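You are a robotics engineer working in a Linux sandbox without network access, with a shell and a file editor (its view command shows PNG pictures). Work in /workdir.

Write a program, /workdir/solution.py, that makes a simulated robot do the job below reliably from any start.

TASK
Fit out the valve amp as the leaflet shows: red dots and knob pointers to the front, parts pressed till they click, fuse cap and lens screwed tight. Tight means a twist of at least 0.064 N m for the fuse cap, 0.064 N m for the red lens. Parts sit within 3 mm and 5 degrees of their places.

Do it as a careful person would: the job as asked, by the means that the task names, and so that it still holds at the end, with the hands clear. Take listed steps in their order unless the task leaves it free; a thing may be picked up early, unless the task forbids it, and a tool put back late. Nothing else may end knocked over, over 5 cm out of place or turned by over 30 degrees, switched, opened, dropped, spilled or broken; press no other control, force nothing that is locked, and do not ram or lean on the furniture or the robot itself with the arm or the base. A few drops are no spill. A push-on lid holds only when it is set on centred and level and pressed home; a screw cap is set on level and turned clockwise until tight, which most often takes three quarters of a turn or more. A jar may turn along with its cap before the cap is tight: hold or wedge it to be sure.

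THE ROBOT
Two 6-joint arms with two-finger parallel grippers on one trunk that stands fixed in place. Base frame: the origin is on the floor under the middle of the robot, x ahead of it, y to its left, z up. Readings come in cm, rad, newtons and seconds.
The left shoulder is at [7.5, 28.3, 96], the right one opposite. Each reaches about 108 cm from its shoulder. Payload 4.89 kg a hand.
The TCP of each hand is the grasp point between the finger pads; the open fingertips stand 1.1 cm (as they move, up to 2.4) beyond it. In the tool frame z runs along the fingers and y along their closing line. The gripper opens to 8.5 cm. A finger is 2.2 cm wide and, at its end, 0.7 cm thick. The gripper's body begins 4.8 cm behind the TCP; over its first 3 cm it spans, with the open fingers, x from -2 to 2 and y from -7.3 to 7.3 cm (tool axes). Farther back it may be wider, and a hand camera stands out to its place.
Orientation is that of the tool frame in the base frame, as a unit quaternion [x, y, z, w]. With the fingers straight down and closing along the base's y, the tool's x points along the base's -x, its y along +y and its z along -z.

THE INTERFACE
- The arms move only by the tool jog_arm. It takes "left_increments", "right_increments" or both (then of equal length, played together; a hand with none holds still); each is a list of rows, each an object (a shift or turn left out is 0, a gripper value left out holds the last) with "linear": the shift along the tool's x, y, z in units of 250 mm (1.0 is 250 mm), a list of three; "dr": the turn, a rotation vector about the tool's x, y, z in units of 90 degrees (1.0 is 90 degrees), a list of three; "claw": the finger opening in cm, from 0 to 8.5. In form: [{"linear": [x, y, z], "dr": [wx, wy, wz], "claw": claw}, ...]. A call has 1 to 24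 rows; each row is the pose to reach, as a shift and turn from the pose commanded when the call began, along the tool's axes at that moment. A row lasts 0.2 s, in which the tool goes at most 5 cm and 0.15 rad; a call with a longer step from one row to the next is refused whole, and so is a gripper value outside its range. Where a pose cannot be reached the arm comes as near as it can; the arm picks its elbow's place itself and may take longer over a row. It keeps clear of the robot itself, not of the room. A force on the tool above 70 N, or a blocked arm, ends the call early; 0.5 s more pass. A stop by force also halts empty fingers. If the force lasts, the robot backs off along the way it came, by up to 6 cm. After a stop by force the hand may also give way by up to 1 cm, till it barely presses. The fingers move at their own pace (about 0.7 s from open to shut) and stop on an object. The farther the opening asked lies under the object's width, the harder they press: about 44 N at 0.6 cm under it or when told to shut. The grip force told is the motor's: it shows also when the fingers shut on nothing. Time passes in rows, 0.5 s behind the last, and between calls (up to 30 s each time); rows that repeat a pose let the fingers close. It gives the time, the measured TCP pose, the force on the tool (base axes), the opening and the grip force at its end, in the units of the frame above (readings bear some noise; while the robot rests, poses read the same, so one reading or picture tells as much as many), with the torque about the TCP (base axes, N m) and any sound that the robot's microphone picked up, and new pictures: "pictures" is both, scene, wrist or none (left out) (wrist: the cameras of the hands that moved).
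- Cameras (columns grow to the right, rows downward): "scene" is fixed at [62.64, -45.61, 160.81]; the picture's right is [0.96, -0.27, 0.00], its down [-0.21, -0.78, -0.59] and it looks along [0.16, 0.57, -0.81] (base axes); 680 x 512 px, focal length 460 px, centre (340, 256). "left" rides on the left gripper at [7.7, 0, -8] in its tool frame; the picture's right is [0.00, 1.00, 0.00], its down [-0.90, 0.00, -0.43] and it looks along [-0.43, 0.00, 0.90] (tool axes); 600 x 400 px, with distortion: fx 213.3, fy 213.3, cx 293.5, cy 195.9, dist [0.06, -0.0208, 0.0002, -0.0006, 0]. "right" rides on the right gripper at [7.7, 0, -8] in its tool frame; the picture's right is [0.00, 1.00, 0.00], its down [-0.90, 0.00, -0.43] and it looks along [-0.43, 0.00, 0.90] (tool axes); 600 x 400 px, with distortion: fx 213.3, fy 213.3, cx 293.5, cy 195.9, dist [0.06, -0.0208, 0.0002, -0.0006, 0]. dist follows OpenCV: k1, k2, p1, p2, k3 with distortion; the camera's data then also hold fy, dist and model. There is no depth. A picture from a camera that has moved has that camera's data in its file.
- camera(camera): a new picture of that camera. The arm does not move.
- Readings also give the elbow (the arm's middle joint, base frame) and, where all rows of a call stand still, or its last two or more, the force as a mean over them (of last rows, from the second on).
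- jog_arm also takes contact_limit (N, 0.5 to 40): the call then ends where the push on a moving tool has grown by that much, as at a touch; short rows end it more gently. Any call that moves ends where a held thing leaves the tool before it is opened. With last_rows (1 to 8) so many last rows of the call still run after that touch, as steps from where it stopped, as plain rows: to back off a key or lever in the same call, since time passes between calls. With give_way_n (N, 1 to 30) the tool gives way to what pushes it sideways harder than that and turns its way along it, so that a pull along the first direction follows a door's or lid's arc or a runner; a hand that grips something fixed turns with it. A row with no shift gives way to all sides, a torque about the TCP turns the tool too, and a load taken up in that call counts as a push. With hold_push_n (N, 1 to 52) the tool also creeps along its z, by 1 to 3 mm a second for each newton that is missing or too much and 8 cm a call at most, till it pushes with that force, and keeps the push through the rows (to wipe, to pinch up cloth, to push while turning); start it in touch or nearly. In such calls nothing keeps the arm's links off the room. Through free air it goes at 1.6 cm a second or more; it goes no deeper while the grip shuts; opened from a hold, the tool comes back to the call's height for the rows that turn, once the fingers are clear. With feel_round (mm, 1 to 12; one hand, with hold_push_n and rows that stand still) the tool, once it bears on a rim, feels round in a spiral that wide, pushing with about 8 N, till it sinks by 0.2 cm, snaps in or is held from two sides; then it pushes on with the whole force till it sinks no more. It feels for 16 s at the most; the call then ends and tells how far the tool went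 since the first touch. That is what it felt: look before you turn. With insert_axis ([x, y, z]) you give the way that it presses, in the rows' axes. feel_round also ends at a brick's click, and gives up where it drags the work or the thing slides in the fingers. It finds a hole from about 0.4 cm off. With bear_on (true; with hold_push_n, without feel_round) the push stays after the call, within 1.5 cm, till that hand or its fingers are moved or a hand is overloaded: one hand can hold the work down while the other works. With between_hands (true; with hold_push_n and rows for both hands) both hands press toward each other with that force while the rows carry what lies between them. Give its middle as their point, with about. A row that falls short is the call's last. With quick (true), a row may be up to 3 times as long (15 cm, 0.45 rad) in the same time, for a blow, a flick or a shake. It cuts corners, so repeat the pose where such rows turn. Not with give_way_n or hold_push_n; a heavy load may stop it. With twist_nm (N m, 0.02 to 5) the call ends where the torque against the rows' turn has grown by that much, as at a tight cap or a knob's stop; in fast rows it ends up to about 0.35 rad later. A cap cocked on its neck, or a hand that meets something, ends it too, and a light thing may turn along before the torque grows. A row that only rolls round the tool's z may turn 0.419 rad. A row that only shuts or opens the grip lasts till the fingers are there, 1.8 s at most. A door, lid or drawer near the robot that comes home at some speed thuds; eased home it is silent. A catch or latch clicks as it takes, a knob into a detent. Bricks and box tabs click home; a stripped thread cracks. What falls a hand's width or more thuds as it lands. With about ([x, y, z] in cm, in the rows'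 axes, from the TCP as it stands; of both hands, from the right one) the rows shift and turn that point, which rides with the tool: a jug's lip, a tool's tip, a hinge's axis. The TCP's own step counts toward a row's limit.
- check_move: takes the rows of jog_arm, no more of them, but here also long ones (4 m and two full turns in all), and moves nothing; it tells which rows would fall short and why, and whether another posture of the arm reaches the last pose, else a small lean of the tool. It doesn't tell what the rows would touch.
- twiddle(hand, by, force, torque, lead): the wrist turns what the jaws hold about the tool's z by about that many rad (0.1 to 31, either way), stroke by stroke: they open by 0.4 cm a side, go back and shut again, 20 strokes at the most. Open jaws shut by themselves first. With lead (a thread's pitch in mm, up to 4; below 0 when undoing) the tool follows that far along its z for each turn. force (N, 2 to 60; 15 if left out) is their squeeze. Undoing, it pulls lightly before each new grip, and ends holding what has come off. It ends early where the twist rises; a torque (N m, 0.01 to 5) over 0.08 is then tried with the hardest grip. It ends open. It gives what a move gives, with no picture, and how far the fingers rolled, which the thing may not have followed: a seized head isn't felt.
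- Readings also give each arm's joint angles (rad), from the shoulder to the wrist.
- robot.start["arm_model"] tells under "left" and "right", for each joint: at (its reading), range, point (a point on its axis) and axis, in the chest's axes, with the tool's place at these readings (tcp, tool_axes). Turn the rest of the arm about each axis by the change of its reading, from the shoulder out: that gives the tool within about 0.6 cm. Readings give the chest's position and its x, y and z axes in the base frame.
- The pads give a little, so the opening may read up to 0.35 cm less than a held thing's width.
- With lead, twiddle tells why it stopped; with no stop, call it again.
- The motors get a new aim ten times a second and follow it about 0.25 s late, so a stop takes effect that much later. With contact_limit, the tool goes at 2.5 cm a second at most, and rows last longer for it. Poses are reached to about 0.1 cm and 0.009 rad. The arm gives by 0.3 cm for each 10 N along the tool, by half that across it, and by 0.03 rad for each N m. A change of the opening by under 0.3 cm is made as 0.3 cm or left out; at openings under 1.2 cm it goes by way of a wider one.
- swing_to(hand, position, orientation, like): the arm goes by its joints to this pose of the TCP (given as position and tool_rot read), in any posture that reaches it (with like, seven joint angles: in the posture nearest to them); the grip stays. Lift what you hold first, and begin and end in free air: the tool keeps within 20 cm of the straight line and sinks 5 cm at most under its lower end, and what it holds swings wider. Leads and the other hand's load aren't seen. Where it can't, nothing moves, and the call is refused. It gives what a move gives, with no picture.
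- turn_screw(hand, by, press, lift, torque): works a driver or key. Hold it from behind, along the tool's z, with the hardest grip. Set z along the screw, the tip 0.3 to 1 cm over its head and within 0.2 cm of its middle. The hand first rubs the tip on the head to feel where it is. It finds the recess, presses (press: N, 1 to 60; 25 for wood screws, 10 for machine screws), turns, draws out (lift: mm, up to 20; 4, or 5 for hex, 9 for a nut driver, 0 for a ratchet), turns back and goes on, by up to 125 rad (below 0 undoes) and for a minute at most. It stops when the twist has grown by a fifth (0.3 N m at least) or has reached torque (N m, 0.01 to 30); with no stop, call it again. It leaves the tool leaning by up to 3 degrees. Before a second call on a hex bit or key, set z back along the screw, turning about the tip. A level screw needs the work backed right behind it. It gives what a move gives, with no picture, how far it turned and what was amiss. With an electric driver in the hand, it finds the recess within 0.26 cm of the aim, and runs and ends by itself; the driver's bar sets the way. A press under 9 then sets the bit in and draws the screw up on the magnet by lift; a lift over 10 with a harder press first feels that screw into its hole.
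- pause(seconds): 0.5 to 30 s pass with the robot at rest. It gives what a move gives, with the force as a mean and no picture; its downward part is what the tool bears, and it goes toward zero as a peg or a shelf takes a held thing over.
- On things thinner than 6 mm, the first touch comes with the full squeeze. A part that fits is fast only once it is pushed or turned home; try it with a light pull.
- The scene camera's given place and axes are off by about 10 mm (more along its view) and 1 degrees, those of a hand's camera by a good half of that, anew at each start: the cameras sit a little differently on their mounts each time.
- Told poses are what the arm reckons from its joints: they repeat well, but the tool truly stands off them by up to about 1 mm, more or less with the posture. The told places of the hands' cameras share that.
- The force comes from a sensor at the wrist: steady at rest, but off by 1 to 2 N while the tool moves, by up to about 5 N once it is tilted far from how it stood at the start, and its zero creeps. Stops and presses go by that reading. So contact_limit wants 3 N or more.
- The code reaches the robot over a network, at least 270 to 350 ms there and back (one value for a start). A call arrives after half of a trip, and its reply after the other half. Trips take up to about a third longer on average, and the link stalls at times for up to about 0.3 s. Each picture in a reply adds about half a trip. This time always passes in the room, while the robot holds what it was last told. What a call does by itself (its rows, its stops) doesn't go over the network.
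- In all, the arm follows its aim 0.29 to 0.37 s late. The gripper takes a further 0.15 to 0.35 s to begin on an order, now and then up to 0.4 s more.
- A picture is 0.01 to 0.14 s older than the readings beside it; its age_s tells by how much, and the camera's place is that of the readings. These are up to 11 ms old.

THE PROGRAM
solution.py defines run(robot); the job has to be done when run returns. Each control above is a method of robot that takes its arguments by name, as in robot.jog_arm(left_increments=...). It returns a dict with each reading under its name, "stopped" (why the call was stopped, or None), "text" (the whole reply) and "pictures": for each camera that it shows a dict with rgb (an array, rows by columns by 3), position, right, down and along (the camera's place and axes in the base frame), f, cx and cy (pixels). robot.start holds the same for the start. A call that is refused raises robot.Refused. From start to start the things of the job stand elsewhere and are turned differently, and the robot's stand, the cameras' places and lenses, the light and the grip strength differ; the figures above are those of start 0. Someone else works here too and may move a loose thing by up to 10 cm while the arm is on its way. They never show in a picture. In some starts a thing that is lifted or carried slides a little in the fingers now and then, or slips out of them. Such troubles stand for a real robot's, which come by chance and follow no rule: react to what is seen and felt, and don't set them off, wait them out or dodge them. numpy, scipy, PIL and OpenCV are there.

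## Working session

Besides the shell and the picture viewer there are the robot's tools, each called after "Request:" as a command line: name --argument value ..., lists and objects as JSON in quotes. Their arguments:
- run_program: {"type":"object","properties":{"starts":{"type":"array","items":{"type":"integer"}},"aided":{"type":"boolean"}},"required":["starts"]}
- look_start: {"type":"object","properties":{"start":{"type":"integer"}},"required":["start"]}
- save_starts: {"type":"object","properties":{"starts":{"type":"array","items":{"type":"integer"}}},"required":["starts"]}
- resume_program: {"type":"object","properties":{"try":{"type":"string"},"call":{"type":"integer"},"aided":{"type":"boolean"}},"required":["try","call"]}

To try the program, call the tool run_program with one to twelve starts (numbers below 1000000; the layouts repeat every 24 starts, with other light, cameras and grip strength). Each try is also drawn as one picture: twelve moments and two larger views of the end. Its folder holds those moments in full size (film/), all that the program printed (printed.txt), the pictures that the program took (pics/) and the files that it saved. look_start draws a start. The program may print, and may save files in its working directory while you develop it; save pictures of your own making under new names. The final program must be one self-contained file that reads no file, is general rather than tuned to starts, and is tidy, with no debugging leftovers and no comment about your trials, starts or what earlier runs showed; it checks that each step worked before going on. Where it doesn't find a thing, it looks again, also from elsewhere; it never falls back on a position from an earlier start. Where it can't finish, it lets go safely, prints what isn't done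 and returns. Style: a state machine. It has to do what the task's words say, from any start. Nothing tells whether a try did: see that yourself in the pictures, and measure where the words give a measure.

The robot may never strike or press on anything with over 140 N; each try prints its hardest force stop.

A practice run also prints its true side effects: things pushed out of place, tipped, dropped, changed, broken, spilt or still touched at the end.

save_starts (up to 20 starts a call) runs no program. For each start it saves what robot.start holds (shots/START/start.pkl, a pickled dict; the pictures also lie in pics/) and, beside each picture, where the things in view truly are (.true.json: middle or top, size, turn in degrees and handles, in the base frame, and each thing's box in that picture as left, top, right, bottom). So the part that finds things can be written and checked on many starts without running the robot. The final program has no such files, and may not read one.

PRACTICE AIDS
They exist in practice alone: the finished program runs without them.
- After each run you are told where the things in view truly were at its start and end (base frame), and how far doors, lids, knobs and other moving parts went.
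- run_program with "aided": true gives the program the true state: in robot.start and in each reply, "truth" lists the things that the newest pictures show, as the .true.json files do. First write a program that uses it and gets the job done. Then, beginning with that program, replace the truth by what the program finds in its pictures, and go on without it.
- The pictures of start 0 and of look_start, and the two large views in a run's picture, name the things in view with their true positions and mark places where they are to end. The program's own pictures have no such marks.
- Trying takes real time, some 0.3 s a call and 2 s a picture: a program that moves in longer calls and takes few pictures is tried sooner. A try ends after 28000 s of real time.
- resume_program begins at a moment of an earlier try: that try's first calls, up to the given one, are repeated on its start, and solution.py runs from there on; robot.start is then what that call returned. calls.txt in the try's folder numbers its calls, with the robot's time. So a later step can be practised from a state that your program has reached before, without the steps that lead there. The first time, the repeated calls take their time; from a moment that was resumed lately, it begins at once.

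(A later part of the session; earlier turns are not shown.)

Request:
run_program --starts '[24,25,27,31,41,28,34,39,43,40]' --aided true

```text
start 24: the program ran to its end; ended at 4026 s after 2122 calls; force stops 0; side effects: none; picture: runs/025_start24/film.png
truly, at the start (base frame, cm): mains fuse middle [73.0, -12.5, 76.1], turned -90.0 degrees; black power valve middle [88.5, 43.5, 79.2], turned -65.0 degrees; black power valve middle [88.5, 37.0, 79.2], turned -120.0 degrees; brown rectifier valve middle [88.5, 30.5, 79.2], turned -75.0 degrees; can capacitor middle [80.3, 53.3, 75.6], turned 176.0 degrees; can capacitor middle [74.7, 53.2, 75.6], turned 179.0 degrees; small valve middle [73.5, 43.0, 77.5], turned -70.0 degrees; valve shield middle [70.9, -16.1, 77.4], turned 87.0 degrees; small valve middle [73.5, 37.0, 77.5], turned -115.0 degrees; valve shield middle [98.8, -16.1, 75.4], turned 30.0 degrees; small valve middle [73.5, 31.0, 77.5], turned -60.0 degrees; valve shield middle [87.9, -10.7, 75.9], turned 165.0 degrees; cream knob middle [84.3, -11.5, 75.3], turned -60.0 degrees; cream knob middle [84.3, -16.9, 75.3], turned -130.0 degrees; cream knob middle [84.3, -22.3, 75.3], turned -105.0 degrees; cream knob middle [78.8, -11.5, 75.3], turned -40.0 degrees
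truly, at the end (base frame, cm): black power valve middle [82.7, 14.4, 81.3], turned -52.0 degrees; black power valve middle [87.3, 20.1, 84.3], turned -90.0 degrees; brown rectifier valve middle [100.1, 20.5, 77.3], turned -53.0 degrees; can capacitor middle [79.5, 2.7, 83.3], turned -88.0 degrees; can capacitor middle [79.5, -3.7, 83.3], turned -88.0 degrees; valve shield middle [73.0, -12.7, 78.8], turned 111.0 degrees; small valve middle [79.5, 9.5, 82.6], turned -87.0 degrees; valve shield middle [79.5, 15.1, 82.8], turned -99.0 degrees; valve shield middle [79.5, 20.7, 82.9], turned 142.0 degrees; cream knob middle [84.3, -11.5, 75.3], turned -60.0 degrees; cream knob middle [84.3, -16.9, 75.3], turned -130.0 degrees; cream knob middle [84.3, -22.3, 75.3], turned -105.0 degrees; cream knob middle [78.8, -11.5, 75.3], turned -40.0 degrees; fuse cap middle [78.5, -16.9, 75.6], turned -90.0 degrees; red lens middle [78.0, -22.1, 75.3], turned -90.0 degrees; valve guard middle [87.3, 14.3, 84.7], turned -90.0 degrees
DROP power valve; SKIP power valve
DROP rectifier; SKIP rectifier
DROP capacitor; DROP small valve; DROP shield; SKIP shield
END notes 0 fitted 11 t 4026.1 cpu392 MB 392

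start 25: the program ran to its end; ended at 3117 s after 1576 calls; force stops 0; side effects: va knob on the floor; picture: runs/025_start25/film.png
truly, at the start (base frame, cm): black power valve middle [88.5, 48.5, 79.2], turned -65.0 degrees; black power valve middle [88.5, 42.0, 79.2], turned -120.0 degrees; brown rectifier valve middle [88.5, 35.5, 79.2], turned -75.0 degrees; can capacitor middle [77.3, 58.9, 75.6], turned 161.0 degrees; can capacitor middle [75.0, 43.5, 77.0], turned -104.0 degrees; small valve middle [73.5, 48.0, 77.5], turned -70.0 degrees; valve shield middle [90.0, -8.4, 75.9], turned -56.0 degrees; small valve middle [69.7, 41.0, 76.4], turned -73.0 degrees; valve shield middle [97.7, -16.8, 75.4], turned 61.0 degrees; small valve middle [73.5, 36.0, 77.5], turned -60.0 degrees; valve shield middle [95.9, -7.8, 75.4], turned 95.0 degrees; cream knob middle [84.3, -6.5, 75.3], turned -60.0 degrees; cream knob middle [84.3, -11.9, 75.3], turned -130.0 degrees; cream knob middle [84.3, -17.3, 75.3], turned -105.0 degrees; cream knob middle [78.8, -6.5, 75.3], turned -40.0 degrees; fuse cap middle [78.5, -11.9, 75.6], turned -90.0 degrees
truly, at the end (base frame, cm): mains fuse middle [73.9, 0.5, 81.3], turned -46.0 degrees; black power valve middle [87.4, 19.3, 84.3], turned -90.0 degrees; black power valve middle [87.4, 25.1, 84.3], turned -90.0 degrees; brown rectifier valve middle [87.4, 13.5, 84.3], turned -91.0 degrees; can capacitor middle [79.5, 1.3, 83.3], turned -91.0 degrees; can capacitor middle [79.6, 7.7, 83.3], turned -91.0 degrees; valve shield middle [79.6, 25.7, 82.8], turned -166.0 degrees; valve shield middle [79.6, 20.1, 82.8], turned -45.0 degrees; valve shield middle [79.6, 14.5, 82.8], turned -153.0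 degrees; cream knob middle [74.0, 16.0, 80.8], turned -90.0 degrees; cream knob middle [64.0, -8.4, 1.0], turned 147.0 degrees; cream knob middle [74.0, 26.0, 80.8], turned -90.0 degrees; cream knob middle [74.0, 21.0, 80.8], turned -91.0 degrees; fuse cap middle [73.9, 0.5, 82.2], turned -113.0 degrees; red lens middle [74.0, 5.9, 80.8], turned -165.0 degrees; valve guard middle [87.4, 19.3, 84.7], turned -90.0 degrees
DROP small valve; DROP shield; DROP shield; DROP knob; SKIP knob
DROP fuse cap; END notes 0 fitted 19 t 3117.2 cpu198 MB 383

start 27: the program ran to its end; ended at 2544 s after 1287 calls; force stops 0; side effects: none; picture: runs/025_start27/film.png
truly, at the start (base frame, cm): mains fuse middle [68.0, -17.5, 76.1], turned -90.0 degrees; black power valve middle [83.5, 38.5, 79.2], turned -65.0 degrees; black power valve middle [83.5, 32.0, 79.2], turned -120.0 degrees; brown rectifier valve middle [83.5, 25.5, 79.2], turned -75.0 degrees; can capacitor middle [71.8, 47.5, 75.6], turned -178.0 degrees; can capacitor middle [84.3, 47.8, 75.6], turned 91.0 degrees; small valve middle [68.5, 38.0, 77.5], turned -70.0 degrees; valve shield middle [84.9, -26.8, 75.9], turned 177.0 degrees; small valve middle [68.5, 32.0, 77.5], turned -115.0 degrees; valve shield middle [95.2, -34.9, 75.4], turned 141.0 degrees; small valve middle [68.5, 26.0, 77.5], turned -60.0 degrees; valve shield middle [67.4, -26.6, 75.9], turned 143.0 degrees; cream knob middle [79.3, -16.5, 75.3], turned -60.0 degrees; cream knob middle [79.3, -21.9, 75.3], turned -130.0 degrees; cream knob middle [79.3, -27.3, 75.3], turned -105.0 degrees; cream knob middle [73.8, -16.5, 75.3], turned -40.0 degrees
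truly, at the end (base frame, cm): black power valve middle [82.4, 15.1, 84.3], turned -90.0 degrees; black power valve middle [82.4, 9.3, 84.3], turned -89.0 degrees; brown rectifier valve middle [82.3, 3.5, 84.3], turned -90.0 degrees; can capacitor middle [74.5, -8.7, 83.3], turned -90.0 degrees; can capacitor middle [74.5, -2.3, 83.3], turned -91.0 degrees; valve shield middle [74.6, 10.1, 82.8], turned -167.0 degrees; valve shield middle [74.5, 4.5, 82.8], turned 179.0 degrees; valve shield middle [74.6, 15.7, 82.8], turned 166.0 degrees; cream knob middle [68.9, 1.1, 80.8], turned -90.0 degrees; cream knob middle [69.0, 16.1, 80.8], turned -92.0 degrees; cream knob middle [68.9, 6.1, 80.8], turned -90.0 degrees; cream knob middle [69.0, 11.1, 80.8], turned -91.0 degrees; fuse cap middle [68.9, -9.4, 82.2], turned 4.0 degrees; red lens middle [68.9, -4.0, 80.8], turned 20.0 degrees; valve guard middle [82.4, 9.3, 84.7], turned 90.0 degrees; orange polishing cloth middle [76.8, -67.2, 75.9], its own corners [[74.4, -55.9, 74.1], [75.7, -64.6, 74.1], [85.7, -73.8, 74.1], [70.7, -68.4, 74.1]], 29% lying open
DROP capacitor; DROP knob; DROP fuse; DROP fuse cap; END notes 0 fitted 19 t 2543.5 cpu129 MB 383

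start 31: the program ran to its end; ended at 9 s after 11 calls; force stops 0; side effects: none; picture: runs/025_start31/film.png
truly, at the start (base frame, cm): mains fuse middle [68.0, -17.5, 76.1], turned -90.0 degrees; black power valve middle [83.5, 38.5, 79.2], turned -65.0 degrees; black power valve middle [83.5, 32.0, 79.2], turned -120.0 degrees; brown rectifier valve middle [83.5, 25.5, 79.2], turned -75.0 degrees; can capacitor middle [65.8, 47.7, 75.6], turned 159.0 degrees; can capacitor middle [69.6, 28.1, 77.0], turned -94.0 degrees; small valve middle [68.5, 38.0, 77.5], turned -70.0 degrees; valve shield middle [93.8, -21.3, 75.4], turned 166.0 degrees; small valve middle [68.5, 32.0, 77.5], turned -115.0 degrees; valve shield middle [93.1, -28.5, 75.4], turned -12.0 degrees; small valve middle [71.2, 21.2, 75.5], turned 116.0 degrees; valve shield middle [85.4, -22.7, 75.9], turned 165.0 degrees; cream knob middle [79.3, -16.5, 75.3], turned -60.0 degrees; cream knob middle [79.3, -21.9, 75.3], turned -130.0 degrees; cream knob middle [79.3, -27.3, 75.3], turned -105.0 degrees; cream knob middle [73.8, -16.5, 75.3], turned -40.0 degrees
truly, at the end (base frame, cm): mains fuse middle [68.0, -17.5, 76.1], turned -90.0 degrees; black power valve middle [83.5, 38.5, 79.2], turned -65.0 degrees; black power valve middle [83.5, 32.0, 79.2], turned -120.0 degrees; brown rectifier valve middle [83.5, 25.5, 79.2], turned -75.0 degrees; can capacitor middle [65.8, 47.7, 75.6], turned 159.0 degrees; can capacitor middle [69.6, 28.1, 77.0], turned -94.0 degrees; small valve middle [68.5, 38.0, 77.5], turned -70.0 degrees; valve shield middle [93.8, -21.3, 75.4], turned 166.0 degrees; small valve middle [68.5, 32.0, 77.5], turned -115.0 degrees;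 valve shield middle [93.1, -28.5, 75.4], turned -12.0 degrees; small valve middle [71.2, 21.2, 75.5], turned 116.0 degrees; valve shield middle [85.4, -22.7, 75.9], turned 165.0 degrees; cream knob middle [79.3, -16.5, 75.3], turned -60.0 degrees; cream knob middle [79.3, -21.9, 75.3], turned -130.0 degrees; cream knob middle [79.3, -27.3, 75.3], turned -105.0 degrees; cream knob middle [73.8, -16.5, 75.3], turned -40.0 degrees
SKIP power valve
Traceback (most recent call last):
  File "solution.py", line 2321, in run
    try: f.run()
         ~~~~~^^
  File "solution.py", line 1748, in run
    state = state()
  File "solution.py", line 2340, in give_up
    if CUR['skips']>2 or self.rig.held[self.hand]: return _give_up(self)
                         ~~~~~~~~~~~~~^^^^^^^^^^^
KeyError: None

END notes 0 fitted 0 t 4.3 cpu2 MB 189

start 41: the program ran to its end; ended at 2612 s after 1313 calls; force stops 0; side effects: none; picture: runs/025_start41/film.png
truly, at the start (base frame, cm): black power valve middle [93.5, 48.5, 79.2], turned -65.0 degrees; black power valve middle [93.5, 42.0, 79.2], turned -120.0 degrees; brown rectifier valve middle [93.5, 35.5, 79.2], turned -75.0 degrees; can capacitor middle [82.4, 46.3, 76.1], turned 1.0 degrees; can capacitor middle [79.2, 59.1, 75.6], turned 28.0 degrees; small valve middle [78.5, 48.0, 77.5], turned -70.0 degrees; valve shield middle [100.7, -12.5, 75.4], turned -91.0 degrees; small valve middle [78.5, 42.0, 77.5], turned -115.0 degrees; valve shield middle [102.5, -20.4, 75.4], turned 89.0 degrees; small valve middle [78.5, 36.0, 77.5], turned -60.0 degrees; valve shield middle [95.3, -17.3, 77.4], turned -90.0 degrees; cream knob middle [89.3, -6.5, 75.3], turned -60.0 degrees; cream knob middle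 [89.3, -11.9, 75.3], turned -130.0 degrees; cream knob middle [89.3, -17.3, 75.3], turned -105.0 degrees; cream knob middle [83.8, -6.5, 75.3], turned -40.0 degrees; fuse cap middle [83.5, -11.9, 75.6], turned -90.0 degrees
truly, at the end (base frame, cm): mains fuse middle [78.9, 0.5, 81.3], turned -90.0 degrees; black power valve middle [92.4, 19.3, 84.3], turned -91.0 degrees; black power valve middle [92.4, 25.1, 84.3], turned -90.0 degrees; brown rectifier valve middle [92.3, 13.5, 84.3], turned -91.0 degrees; can capacitor middle [84.5, 1.3, 83.3], turned -90.0 degrees; can capacitor middle [84.5, 7.7, 83.3], turned -90.0 degrees; valve shield middle [84.5, 14.5, 82.8], turned -56.0 degrees; small valve middle [84.5, 14.5, 82.6], turned -90.0 degrees; valve shield middle [84.6, 20.1, 82.8], turned -165.0 degrees; valve shield middle [84.6, 25.7, 82.8], turned -60.0 degrees; cream knob middle [85.9, -16.9, 75.5], turned -97.0 degrees; cream knob middle [79.0, 16.0, 80.8], turned -90.0 degrees; cream knob middle [79.0, 21.0, 80.8], turned -90.0 degrees; cream knob middle [79.0, 26.0, 80.8], turned -90.0 degrees; fuse cap middle [78.9, 0.5, 82.2], turned 46.0 degrees; red lens middle [78.9, 5.9, 80.8], turned -72.0 degrees
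DROP power valve; DROP capacitor; DROP shield; DROP knob; SKIP knob
DROP lens; END notes 0 fitted 19 t 2611.3 cpu150 MB 399

start 28: the program ran to its end; ended at 2969 s after 1496 calls; force stops 0; side effects: none; picture: runs/025_start28/film.png
truly, at the start (base frame, cm): mains fuse middle [68.0, -12.5, 76.1], turned -90.0 degrees; black power valve middle [83.5, 43.5, 79.2], turned -65.0 degrees; black power valve middle [83.5, 37.0, 79.2], turned -120.0 degrees; brown rectifier valve middle [83.5, 30.5, 79.2], turned -75.0 degrees; can capacitor middle [79.5, 52.8, 75.6], turned -161.0 degrees; can capacitor middle [63.7, 51.2, 75.6], turned -106.0 degrees; small valve middle [68.5, 43.0, 77.5], turned -70.0 degrees; valve shield middle [95.1, -17.5, 75.4], turned -28.0 degrees; small valve middle [68.5, 37.0, 77.5], turned -115.0 degrees; valve shield middle [83.6, -17.3, 75.9], turned 116.0 degrees; small valve middle [68.5, 31.0, 77.5], turned -60.0 degrees; valve shield middle [85.3, -22.3, 77.4], turned -90.0 degrees; cream knob middle [79.3, -11.5, 75.3], turned -60.0 degrees; cream knob middle [79.3, -16.9, 75.3], turned -130.0 degrees; cream knob middle [79.3, -22.3, 75.3], turned -105.0 degrees; cream knob middle [73.8, -11.5, 75.3], turned -40.0 degrees
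truly, at the end (base frame, cm): mains fuse middle [68.9, -4.5, 81.3], turned -45.0 degrees; black power valve middle [82.4, 20.0, 84.3], turned -89.0 degrees; black power valve middle [82.4, 14.2, 84.3], turned -89.0 degrees; brown rectifier valve middle [82.4, 8.4, 84.3], turned -90.0 degrees; can capacitor middle [74.5, -3.7, 83.3], turned -89.0 degrees; can capacitor middle [74.5, 2.7, 83.3], turned -89.0 degrees; small valve middle [72.2, 5.2, 80.7], turned -21.0 degrees; valve shield middle [74.6, 9.5, 82.8], turned 134.0 degrees; valve shield middle [74.6, 15.1, 82.8], turned 172.0 degrees; valve shield middle [74.6, 20.7, 82.8], turned 0.0 degrees; cream knob middle [68.9, 6.0, 80.8], turned -91.0 degrees; cream knob middle [69.0, 11.0, 80.8], turned -91.0 degrees; cream knob middle [69.0, 21.0, 80.8], turned -92.0 degrees; cream knob middle [69.0, 16.0, 80.8], turned -91.0 degrees; fuse cap middle [68.9, -4.5, 82.2], turned 157.0 degrees; red lens middle [68.9, 0.9, 80.8], turned 30.0 degrees
DROP small valve; SKIP small valve
DROP shield; DROP knob; DROP fuse cap; END notes 0 fitted 19 t 2969.2 cpu220 MB 465

start 34: the program ran to its end; ended at 2144 s after 1087 calls; force stops 0; side effects: none; picture: runs/025_start34/film.png
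truly, at the start (base frame, cm): mains fuse middle [68.0, -12.5, 76.1], turned -90.0 degrees; black power valve middle [83.5, 43.5, 79.2], turned -65.0 degrees; black power valve middle [83.5, 37.0, 79.2], turned -120.0 degrees; brown rectifier valve middle [83.5, 30.5, 79.2], turned -75.0 degrees; can capacitor middle [79.4, 53.9, 75.6], turned 164.0 degrees; can capacitor middle [76.5, 33.5, 78.2], turned -55.0 degrees; small valve middle [68.5, 43.0, 77.5], turned -70.0 degrees; valve shield middle [85.4, -14.8, 75.9], turned 2.0 degrees; small valve middle [68.5, 37.0, 77.5], turned -115.0 degrees; valve shield middle [94.9, -17.7, 75.4], turned -54.0 degrees; small valve middle [68.5, 31.0, 77.5], turned -60.0 degrees; valve shield middle [68.9, -21.5, 75.9], turned -33.0 degrees; cream knob middle [79.3, -11.5, 75.3], turned -60.0 degrees; cream knob middle [79.3, -16.9, 75.3], turned -130.0 degrees; cream knob middle [79.3, -22.3, 75.3], turned -105.0 degrees; cream knob middle [73.8, -11.5, 75.3], turned -40.0 degrees
truly, at the end (base frame, cm): mains fuse middle [68.9, -4.5, 81.3], turned -61.0 degrees; black power valve middle [82.3, 20.0, 84.3], turned -90.0 degrees; black power valve middle [82.3, 14.2, 84.3], turned -91.0 degrees; brown rectifier valve middle [82.3, 8.4, 84.3], turned -90.0 degrees; can capacitor middle [74.5, -3.7, 83.3], turned -91.0 degrees; can capacitor middle [74.5, 2.7, 83.3], turned -91.0 degrees; small valve middle [74.5, 9.5, 82.6], turned -91.0 degrees; valve shield middle [74.5, 15.1, 82.8], turned 134.0 degrees; small valve middle [74.5, 15.1, 82.6], turned -91.0 degrees; valve shield middle [74.5, 9.5, 82.8], turned 149.0 degrees; small valve middle [74.5, 20.7, 82.6], turned -91.0 degrees; valve shield middle [74.5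, 20.7, 82.8], turned 140.0 degrees; cream knob middle [68.9, 11.0, 80.8], turned -92.0 degrees; cream knob middle [68.9, 6.0, 80.8], turned -88.0 degrees; cream knob middle [68.9, 21.0, 80.8], turned -90.0 degrees; cream knob middle [68.9, 16.0, 80.8], turned -91.0 degrees
DROP small valve; DROP knob; END notes 0 fitted 19 t 2143.8 cpu128 MB 445

start 39: the program ran to its end; ended at 2691 s after 1329 calls; force stops 0; side effects: none; picture: runs/025_start39/film.png
truly, at the start (base frame, cm): mains fuse middle [68.0, -12.5, 76.1], turned -90.0 degrees; black power valve middle [83.5, 43.5, 79.2], turned -65.0 degrees; black power valve middle [83.5, 37.0, 79.2], turned -120.0 degrees; brown rectifier valve middle [83.5, 30.5, 79.2], turned -75.0 degrees; can capacitor middle [66.9, 51.9, 75.6], turned 168.0 degrees; can capacitor middle [76.5, 33.5, 78.2], turned -55.0 degrees; small valve middle [68.5, 43.0, 77.5], turned -70.0 degrees; valve shield middle [85.3, -11.5, 77.4], turned -90.0 degrees; small valve middle [68.5, 37.0, 77.5], turned -115.0 degrees; valve shield middle [93.3, -31.0, 75.4], turned 60.0 degrees; small valve middle [68.5, 31.0, 77.5], turned -60.0 degrees; valve shield middle [92.4, -15.5, 75.4], turned -84.0 degrees; cream knob middle [79.3, -11.5, 75.3], turned -60.0 degrees; cream knob middle [79.3, -16.9, 75.3], turned -130.0 degrees; cream knob middle [79.3, -22.3, 75.3], turned -105.0 degrees; cream knob middle [73.8, -11.5, 75.3], turned -40.0 degrees
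truly, at the end (base frame, cm): mains fuse middle [73.5, 38.7, 74.8], turned -179.0 degrees; black power valve middle [82.3, 20.1, 84.3], turned -90.0 degrees; black power valve middle [82.3, 14.3, 84.3], turned -89.0 degrees; brown rectifier valve middle [82.3, 8.5, 84.3], turned -90.0 degrees; can capacitor middle [85.3, 73.3, 75.6], turned -90.0 degrees; can capacitor middle [74.5, 2.7, 83.3], turned -90.0 degrees; valve shield middle [74.5, 20.7, 82.8], turned -105.0 degrees; valve shield middle [74.5, 15.1, 82.8], turned -164.0 degrees; valve shield middle [74.5, 9.5, 82.8], turned -120.0 degrees; cream knob middle [68.9, 6.0, 80.8], turned -90.0 degrees; cream knob middle [68.9, 16.0, 80.8], turned -90.0 degrees; cream knob middle [68.9, 21.0, 80.8], turned -90.0 degrees; cream knob middle [68.9, 11.0, 80.8], turned -90.0 degrees; fuse cap middle [68.9, -4.5, 82.2], turned -156.0 degrees; red lens middle [68.9, 0.9, 80.8], turned 94.0 degrees; valve guard middle [82.3, 14.3, 84.7], turned -90.0 degrees
DROP capacitor; SKIP capacitor
DROP small valve; DROP fuse; SKIP fuse
DROP fuse cap; END notes 0 fitted 19 t 2690.5 cpu176 MB 416

start 43: the program ran to its end; ended at 2960 s after 1481 calls; force stops 0; side effects: none; picture: runs/025_start43/film.png
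truly, at the start (base frame, cm): mains fuse middle [78.0, -7.5, 76.1], turned -90.0 degrees; black power valve middle [93.5, 48.5, 79.2], turned -65.0 degrees; black power valve middle [93.5, 42.0, 79.2], turned -120.0 degrees; brown rectifier valve middle [93.5, 35.5, 79.2], turned -75.0 degrees; can capacitor middle [91.8, 56.3, 75.6], turned 166.0 degrees; can capacitor middle [83.7, 57.6, 75.6], turned -94.0 degrees; small valve middle [78.5, 48.0, 77.5], turned -70.0 degrees; valve shield middle [78.5, -14.0, 75.9], turned -104.0 degrees; small valve middle [78.5, 42.0, 77.5], turned -115.0 degrees; valve shield middle [95.3, -11.9, 77.4], turned -90.0 degrees; small valve middle [78.5, 36.0, 77.5], turned -60.0 degrees; valve shield middle [94.0, -16.7, 75.9], turned 131.0 degrees; cream knob middle [89.3, -6.5, 75.3], turned -60.0 degrees; cream knob middle [89.3, -11.9, 75.3], turned -130.0 degrees; cream knob middle [89.3, -17.3, 75.3], turned -105.0 degrees; cream knob middle [83.8, -6.5, 75.3], turned -40.0 degrees
truly, at the end (base frame, cm): black power valve middle [92.3, 19.2, 84.3], turned -90.0 degrees; black power valve middle [92.3, 25.0, 84.3], turned -89.0 degrees; brown rectifier valve middle [114.5, 35.3, 75.7], turned -76.0 degrees; can capacitor middle [84.6, 1.2, 83.3], turned -89.0 degrees; can capacitor middle [84.6, 7.6, 83.3], turned -89.0 degrees; valve shield middle [84.5, 25.6, 82.8], turned -136.0 degrees; valve shield middle [84.6, 14.4, 82.8], turned 45.0 degrees; valve shield middle [84.5, 20.0, 82.8], turned -135.0 degrees; cream knob middle [79.0, 10.9, 80.8], turned -90.0 degrees; cream knob middle [79.0, 15.9, 80.8], turned -90.0 degrees; cream knob middle [78.9, 20.9, 80.8], turned -92.0 degrees; cream knob middle [78.9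, 25.9, 80.8], turned -91.0 degrees; fuse cap middle [79.0, 0.4, 82.2], turned -44.0 degrees; red lens middle [79.0, 5.8, 80.8], turned -165.0 degrees; valve guard middle [92.3, 19.2, 84.7], turned -90.0 degrees
DROP rectifier; SKIP rectifier
DROP shield; DROP fuse cap; END notes 0 fitted 19 t 2959.7 cpu154 MB 421

start 40: the program ran to its end; ended at 2211 s after 1155 calls; force stops 0; side effects: none; picture: runs/025_start40/film.png
truly, at the start (base frame, cm): mains fuse middle [35.7, -60.5, 76.1], turned -135.0 degrees; black power valve middle [86.3, -31.8, 79.2], turned -110.0 degrees; black power valve middle [81.7, -36.4, 79.2], turned -165.0 degrees; brown rectifier valve middle [77.1, -41.0, 79.2], turned -120.0 degrees; can capacitor middle [90.4, -22.1, 75.6], turned -45.0 degrees; can capacitor middle [89.0, -14.3, 75.6], turned -135.0 degrees; small valve middle [75.3, -21.6, 77.5], turned -115.0 degrees; valve shield middle [46.0, -75.0, 75.9], turned 52.0 degrees; small valve middle [71.1, -25.8, 77.5], turned -160.0 degrees; valve shield middle [48.8, -83.0, 75.4], turned 21.0 degrees; small valve middle [66.8, -30.1, 77.5], turned -105.0 degrees; valve shield middle [40.9, -89.7, 75.4], turned -115.0 degrees; cream knob middle [44.4, -67.7, 75.3], turned -105.0 degrees; cream knob middle [40.6, -71.6, 75.3], turned -175.0 degrees; cream knob middle [36.8, -75.4, 75.3], turned -150.0 degrees; cream knob middle [40.5, -63.9, 75.3], turned -85.0 degrees
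truly, at the end (base frame, cm): black power valve middle [64.8, -51.6, 84.3], turned -134.0 degrees; black power valve middle [68.9, -47.5, 84.3], turned -135.0 degrees; brown rectifier valve middle [60.7, -55.7, 84.3], turned -136.0 degrees; can capacitor middle [51.1, -54.3, 83.3], turned -136.0 degrees; can capacitor middle [46.6, -58.8, 83.3], turned -135.0 degrees; small valve middle [55.9, -49.5, 82.6], turned -135.0 degrees; valve shield middle [55.9, -49.5, 82.8], turned 145.0 degrees; small valve middle [59.9, -45.5, 82.6], turned -133.0 degrees; valve shield middle [63.8, -41.6, 82.8], turned 60.0 degrees; valve shield middle [59.9, -45.5, 82.8], turned 75.0 degrees; cream knob middle [49.5, -48.0, 80.8], turned -135.0 degrees; cream knob middle [53.0, -44.4, 80.8], turned -136.0 degrees; fuse cap middle [42.1, -55.4, 82.2], turned 36.0 degrees; red lens middle [45.9, -51.6, 80.8], turned -148.0 degrees; valve guard middle [64.8, -51.6, 84.7], turned 45.0 degrees; orange polishing cloth middle [6.7, -101.9, 75.9], its own corners [[13.1, -92.1, 74.1], [7.9, -99.2, 74.1], [8.4, -112.8, 74.1], [1.6, -98.4, 74.1]], 29% lying open
DROP capacitor; DROP fuse; END notes 0 fitted 19 t 2211.0 cpu136 MB 481
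```

```bash
cd /workdir; cut -c1-200 runs/025_start31/log.txt | head -14; for s in 24 25 41 28 39 43; do echo "=== $s"; awk '/DROP/{n=0;buf=""} {if(n<11) buf=buf substr($0,1,170) "\n"; n++} /SKIP/{printf "%s", buf; print "...", n, $0}' runs/025_start$s/log.txt; done
```

```text
   4 ## find_amp: jog_arm was refused: row 1 steps farther than a row can; nothing moved
   4 ## survey: jog_arm was refused: row 1 steps farther than a row can; nothing moved
   4 ## survey: jog_arm was refused: row 1 steps farther than a row can; nothing moved
   4 ## survey: jog_arm was refused: row 1 steps farther than a row can; nothing moved
   4 ## survey: jog_arm was refused: row 1 steps farther than a row can; nothing moved
   4 ## survey: jog_arm was refused: row 1 steps farther than a row can; nothing moved
   4 ## survey: jog_arm was refused: row 1 steps farther than a row can; nothing moved
   4 ## survey: jog_arm was refused: row 1 steps farther than a row can; nothing moved
   4 ## survey: jog_arm was refused: row 1 steps farther than a row can; nothing moved
   4 ## survey: jog_arm was refused: row 1 steps farther than a row can; nothing moved
   4 SKIP power valve
   4 Traceback (most recent call last):
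  File "solution.py", line 2321, in run
    try: f.run()
=== 24
 164 DROP power valve [ 5.92 11.73  9.15] tilt1
 168 ## carry: dropped
 170 ## the power valve is no longer where it was
 185   stock cag51 rec40 pow42 cap43 cap43 kno51 kno50 kno48 kno40 fus57 len44 shi54 shi45 shi44 sma44 sma41 sma41 fus30
 202   stock cag51 rec40 pow42 cap43 cap43 kno51 kno50 kno48 kno40 fus57 len44 shi54 shi45 shi44 sma44 sma41 sma41 fus30
 251   amp [81.46  8.48 79.69] -0.05 ['left', 'right'] True
 274   exam l 0 power valve [ 19.5  19.8 282.4   1.    0.   -0.6] m0.19 ERR[12.5  -8.75 -3.75] tilt0 yaw132.3
 274   stock cag51 rec40 pow42 cap43 cap43 kno51 kno50 kno48 kno40 fus57 len44 shi54 shi45 shi44 sma44 sma41 sma41 fus30
 322   amp [81.46  8.48 79.69] -0.05 ['left', 'right'] True
 348   exam l 0 power valve [ 20.   18.2 283.6   1.   -0.1   2.2] m0.24 ERR[ 12.99 -10.37  -3.83] tilt0 yaw-46.5
 361   exam l 0 power valve [  5.7  11.8 299.6   2.   -0.1   6.1] m0.28 ERR[-0.11  0.2   0.74] tilt0 yaw-158.5
... 39  819 SKIP power valve
 850 DROP rectifier [ 6.34  8.17 20.32] tilt0
 852    call F [0.3 0.9 0.3] M-0.030 gap 4.03 over15.73 thud None
 854 ## carry: dropped
 856 ## the rectifier is no longer where it was
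 871   stock cag51 cap43 cap43 kno51 kno50 kno48 kno40 fus57 len44 shi54 shi45 shi44 sma44 sma41 sma41 fus30
 889   stock cag51 cap43 cap43 kno51 kno50 kno48 kno40 fus57 len44 shi54 shi45 shi44 sma44 sma41 sma41 fus30
 936   amp [81.46  8.48 79.69] -0.05 ['left', 'right'] True
 962   exam l 0 rectifier [19.7 19.2 93.7  1.   0.   1.5] m0.23 ERR[ 1.04  7.19 -1.52] tilt128
 962   stock cag51 cap43 cap43 kno51 kno50 kno48 kno40 fus57 len44 shi54 shi45 shi44 sma44 sma41 sma41 fus30
1013   amp [81.46  8.48 79.69] -0.05 ['left', 'right'] True
1032   exam l 0 rectifier [  2.6   6.2 270.    1.   -0.1   0.2] m0.19 ERR[-16.06  -5.82   4.07] tilt128
... 19 1149 SKIP rectifier
2112 DROP shield [ -8.78 -20.84  11.99] tilt0
2114    call F [-1.7 -0.6  1. ] M-0.040 gap 3.39 over8.97 thud None
2116 ## carry: dropped
2118 ## the shield is no longer where it was
2141   stock kno51 kno50 kno48 kno40 fus57 len44 shi45 shi44 fus30
2158   stock kno51 kno50 kno48 kno40 fus57 len44 shi45 shi44 fus30
2207   amp [81.46  8.48 79.69] -0.05 ['left', 'right'] True
2229   exam r 0 shield [ 27.4 -13.8  95.8   1.   -0.1   7.2] m0.25 ERR[10.04 10.72 -0.07] tilt90
2258   exam l 0 shield [ 19.   21.6 276.6   1.   -0.   -8.5] m0.26 ERR[12.61 40.74 -0.47] tilt90
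2287   exam l 0 shield [ 23.6   2.9 286.3   1.   -0.2  -0.7] m0.24 ERR[17.2  22.07 -0.65] tilt90
2306   exam r 0 shield [-20.8 -49.2   0.    0.    0.    0. ] m0.20 ERR[-12.09 -28.17  -1.88] tilt0
... 124 4018 SKIP shield
=== 25
1938 DROP knob [-3.59 -4.86 12.14] tilt0
1940    call F [-0.1 -0.9 -0.8] M0.010 gap 2.44 over11.05 thud, thud, thud, thud None
1942 ## carry: dropped
1944 ## the knob is no longer where it was
1985   exam l 3 knob [  3.6   3.4  -2.1   1.    0.2 -22.9] m0.49 ERR[11.11 -4.17  0.08] tilt0 yaw178.9
1985   stock kno50 fus53 len44 fus33 kno49
2001   exam r 2 knob [  2.9 -20.    0.    0.   -0.    0. ] m0.55 ERR[ 0.04 -0.02  0.03] tilt0 yaw150.0
2001   mark 2 ERR[ 0.04 -0.02  0.03] tilt0 yaw-2.0
2001   plan 4.9 right tilt15 lean15 tip0.5 w 2.0 -> None
2026   held mark [0.51 0.45] ERR[-0.05  0.    0.01] tilt1 yaw-0.9
2033    call 4.5 F [ 0.3  0.4 -0.1] M0.010 gap 1.95 over0.89  the force on the tool change
... 36 2324 SKIP knob
=== 41
1685 DROP knob [ -1.   -12.63  22.31] tilt1
1686    call F [ 0.4 -1.  -0.3] M0.030 gap 2.48 over21.20 thud None
1688 ## carry: dropped
1690 ## the knob is no longer where it was
1745   exam l 5 knob [ 3.7  1.2  0.7  1.  -0.   1.7] m0.51 ERR[11.25 -1.27  0.25] tilt0 yaw-179.2
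1745   stock fus48 len42 fus26 kno51
1786   exam l 6 knob [  3.9   1.6 181.5   1.   -0.1  -3.5] m0.49 ERR[11.39 -0.86  0.08] tilt0 yaw-178.5
1786 ## inspect: no way to move the knob
1814   exam l 6 knob [  3.9   2.2 357.    1.    0.   -0.6] m0.37 ERR[11.39 -0.21 -0.12] tilt0 yaw177.1
1814 ## inspect: no way to move the knob
1845   exam l 6 knob [  3.9   2.3 539.2   1.    0.1   9.2] m0.38 ERR[11.44 -0.11 -0.11] tilt0 yaw179.3
... 25 1991 SKIP knob
=== 28
 936 DROP small valve [-2.08  1.06  8.46] tilt0
 940 ## carry: dropped
 941 ## the small valve is no longer where it was
 988   exam r 0 small valve [  1.1 -10.6 250.2   1.   -0.    0.4] m0.21 ERR[  4.11 -11.78  -1.99] tilt43
1002   exam r 0 small valve [  3.7  -9.8 259.1   1.   -0.1  -3.3] m0.18 ERR[  6.78 -10.94   4.3 ] tilt43
1002   stock kno50 kno47 kno43 kno42 fus56 len40 shi53 shi41 shi40 fus25
1026   stock kno50 kno47 kno43 kno42 fus56 len40 shi53 shi41 shi40 fus25
1074   amp [76.44  8.44 79.69] -0.06 ['left', 'right'] True
1098   exam l 0 small valve [  9.7   5.1 259.1   1.   -0.    0.7] m0.33 ERR[11.62 -1.46 -1.88] tilt0 yaw-102.0
1114   exam l 0 small valve [ 10.8  10.2 258.    1.   -0.1   2.1] m0.30 ERR[13.89  9.   -6.63] tilt43
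1128   exam l 0 small valve [ 10.6   6.4 152.5   2.    0.    3.7] m0.30 ERR[13.63  5.19 -5.45] tilt43
... 36 1468 SKIP small valve
=== 39
 510 DROP capacitor [-1.5  37.88  4.11] tilt42
 513 ## carry: dropped
 515 ## the capacitor is no longer where it was
 532   stock kno48 kno47 kno45 kno40 fus58 len45 shi52 shi47 shi45 sma43 sma40 sma36 fus33
 549   stock kno48 kno47 kno45 kno40 fus58 len45 shi52 shi47 shi45 sma43 sma40 sma36 fus33
 598   amp [76.46  8.51 79.7 ] -0.05 ['left', 'right'] True
 618   exam l 0 capacitor [-22.1  37.7  88.4   1.    0.   -1.3] m0.22 ERR[-30.91 -27.11   0.04] tilt90
 618   stock kno48 kno47 kno45 kno40 fus58 len45 shi52 shi47 shi45 sma43 sma40 sma36 fus33
 668   amp [76.46  8.51 79.7 ] -0.05 ['left', 'right'] True
 668   stock kno48 kno47 kno45 kno40 fus58 len45 shi52 shi47 shi45 sma43 sma40 sma36 fus33
 716   amp [76.46  8.51 79.7 ] -0.05 ['left', 'right'] True
... 19  822 SKIP capacitor
1729 DROP fuse [ -7.61 -14.07   6.61] tilt0
1732 ## carry: dropped
1734 ## the fuse is no longer where it was
1768   exam r 3 fuse [ -9.9 -24.7   1.4   1.   -0.    4.4] m0.24 ERR[ 0.52 -6.05 -0.03] tilt90
1768   stock fus58 len45 fus24
1785   exam r 3 fuse [-10.1 -24.6   1.8   1.   -0.    4.8] m0.23 ERR[ 0.3  -6.02 -0.05] tilt90
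1785   plan 5.8 left tilt95 lean0 tip1.3 w 0.6 -> [ -2.5  23.  270.    1.    0.    0. ]
1811 ## pick: missed the fuse
1835   exam r 3 fuse [-10.1 -24.7   2.5   1.   -0.1   4. ] m0.24 ERR[ 0.37 -6.04 -0.13] tilt90
1835 ## inspect: no way to move the fuse
1854   exam r 3 fuse [-10.  -24.6   0.9   1.   -0.1   2.1] m0.21 ERR[ 0.44 -6.02 -0.11] tilt90
... 36 2116 SKIP fuse
=== 43
 313 DROP rectifier [ 7.18 12.09 20.41] tilt0
 315    call F [-0.2  0.3 -0.3] M-0.020 gap 4.1 over15.82 thud None
 316 ## carry: dropped
 318 ## the rectifier is no longer where it was
 336   stock cag48 cap45 cap33 kno51 kno50 kno47 kno44 fus46 len45 shi46 shi39 shi35 sma45 sma41 sma39 fus35
 358   stock cag48 cap45 cap33 kno51 kno50 kno47 kno44 fus46 len45 shi46 shi39 shi35 sma45 sma41 sma39 fus35
 407   amp [86.55 13.47 79.67] -0.07 ['left', 'right'] True
 407   stock cag48 cap45 cap33 kno51 kno50 kno47 kno44 fus46 len45 shi46 shi39 shi35 sma45 sma41 sma39 fus35
 460   amp [86.55 13.47 79.67] -0.07 ['left', 'right'] True
 460   stock cag48 cap45 cap33 kno51 kno50 kno47 kno44 fus46 len45 shi46 shi39 shi35 sma45 sma41 sma39 fus35
 509   amp [86.55 13.47 79.67] -0.07 ['left', 'right'] True
... 16  560 SKIP rectifier
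```

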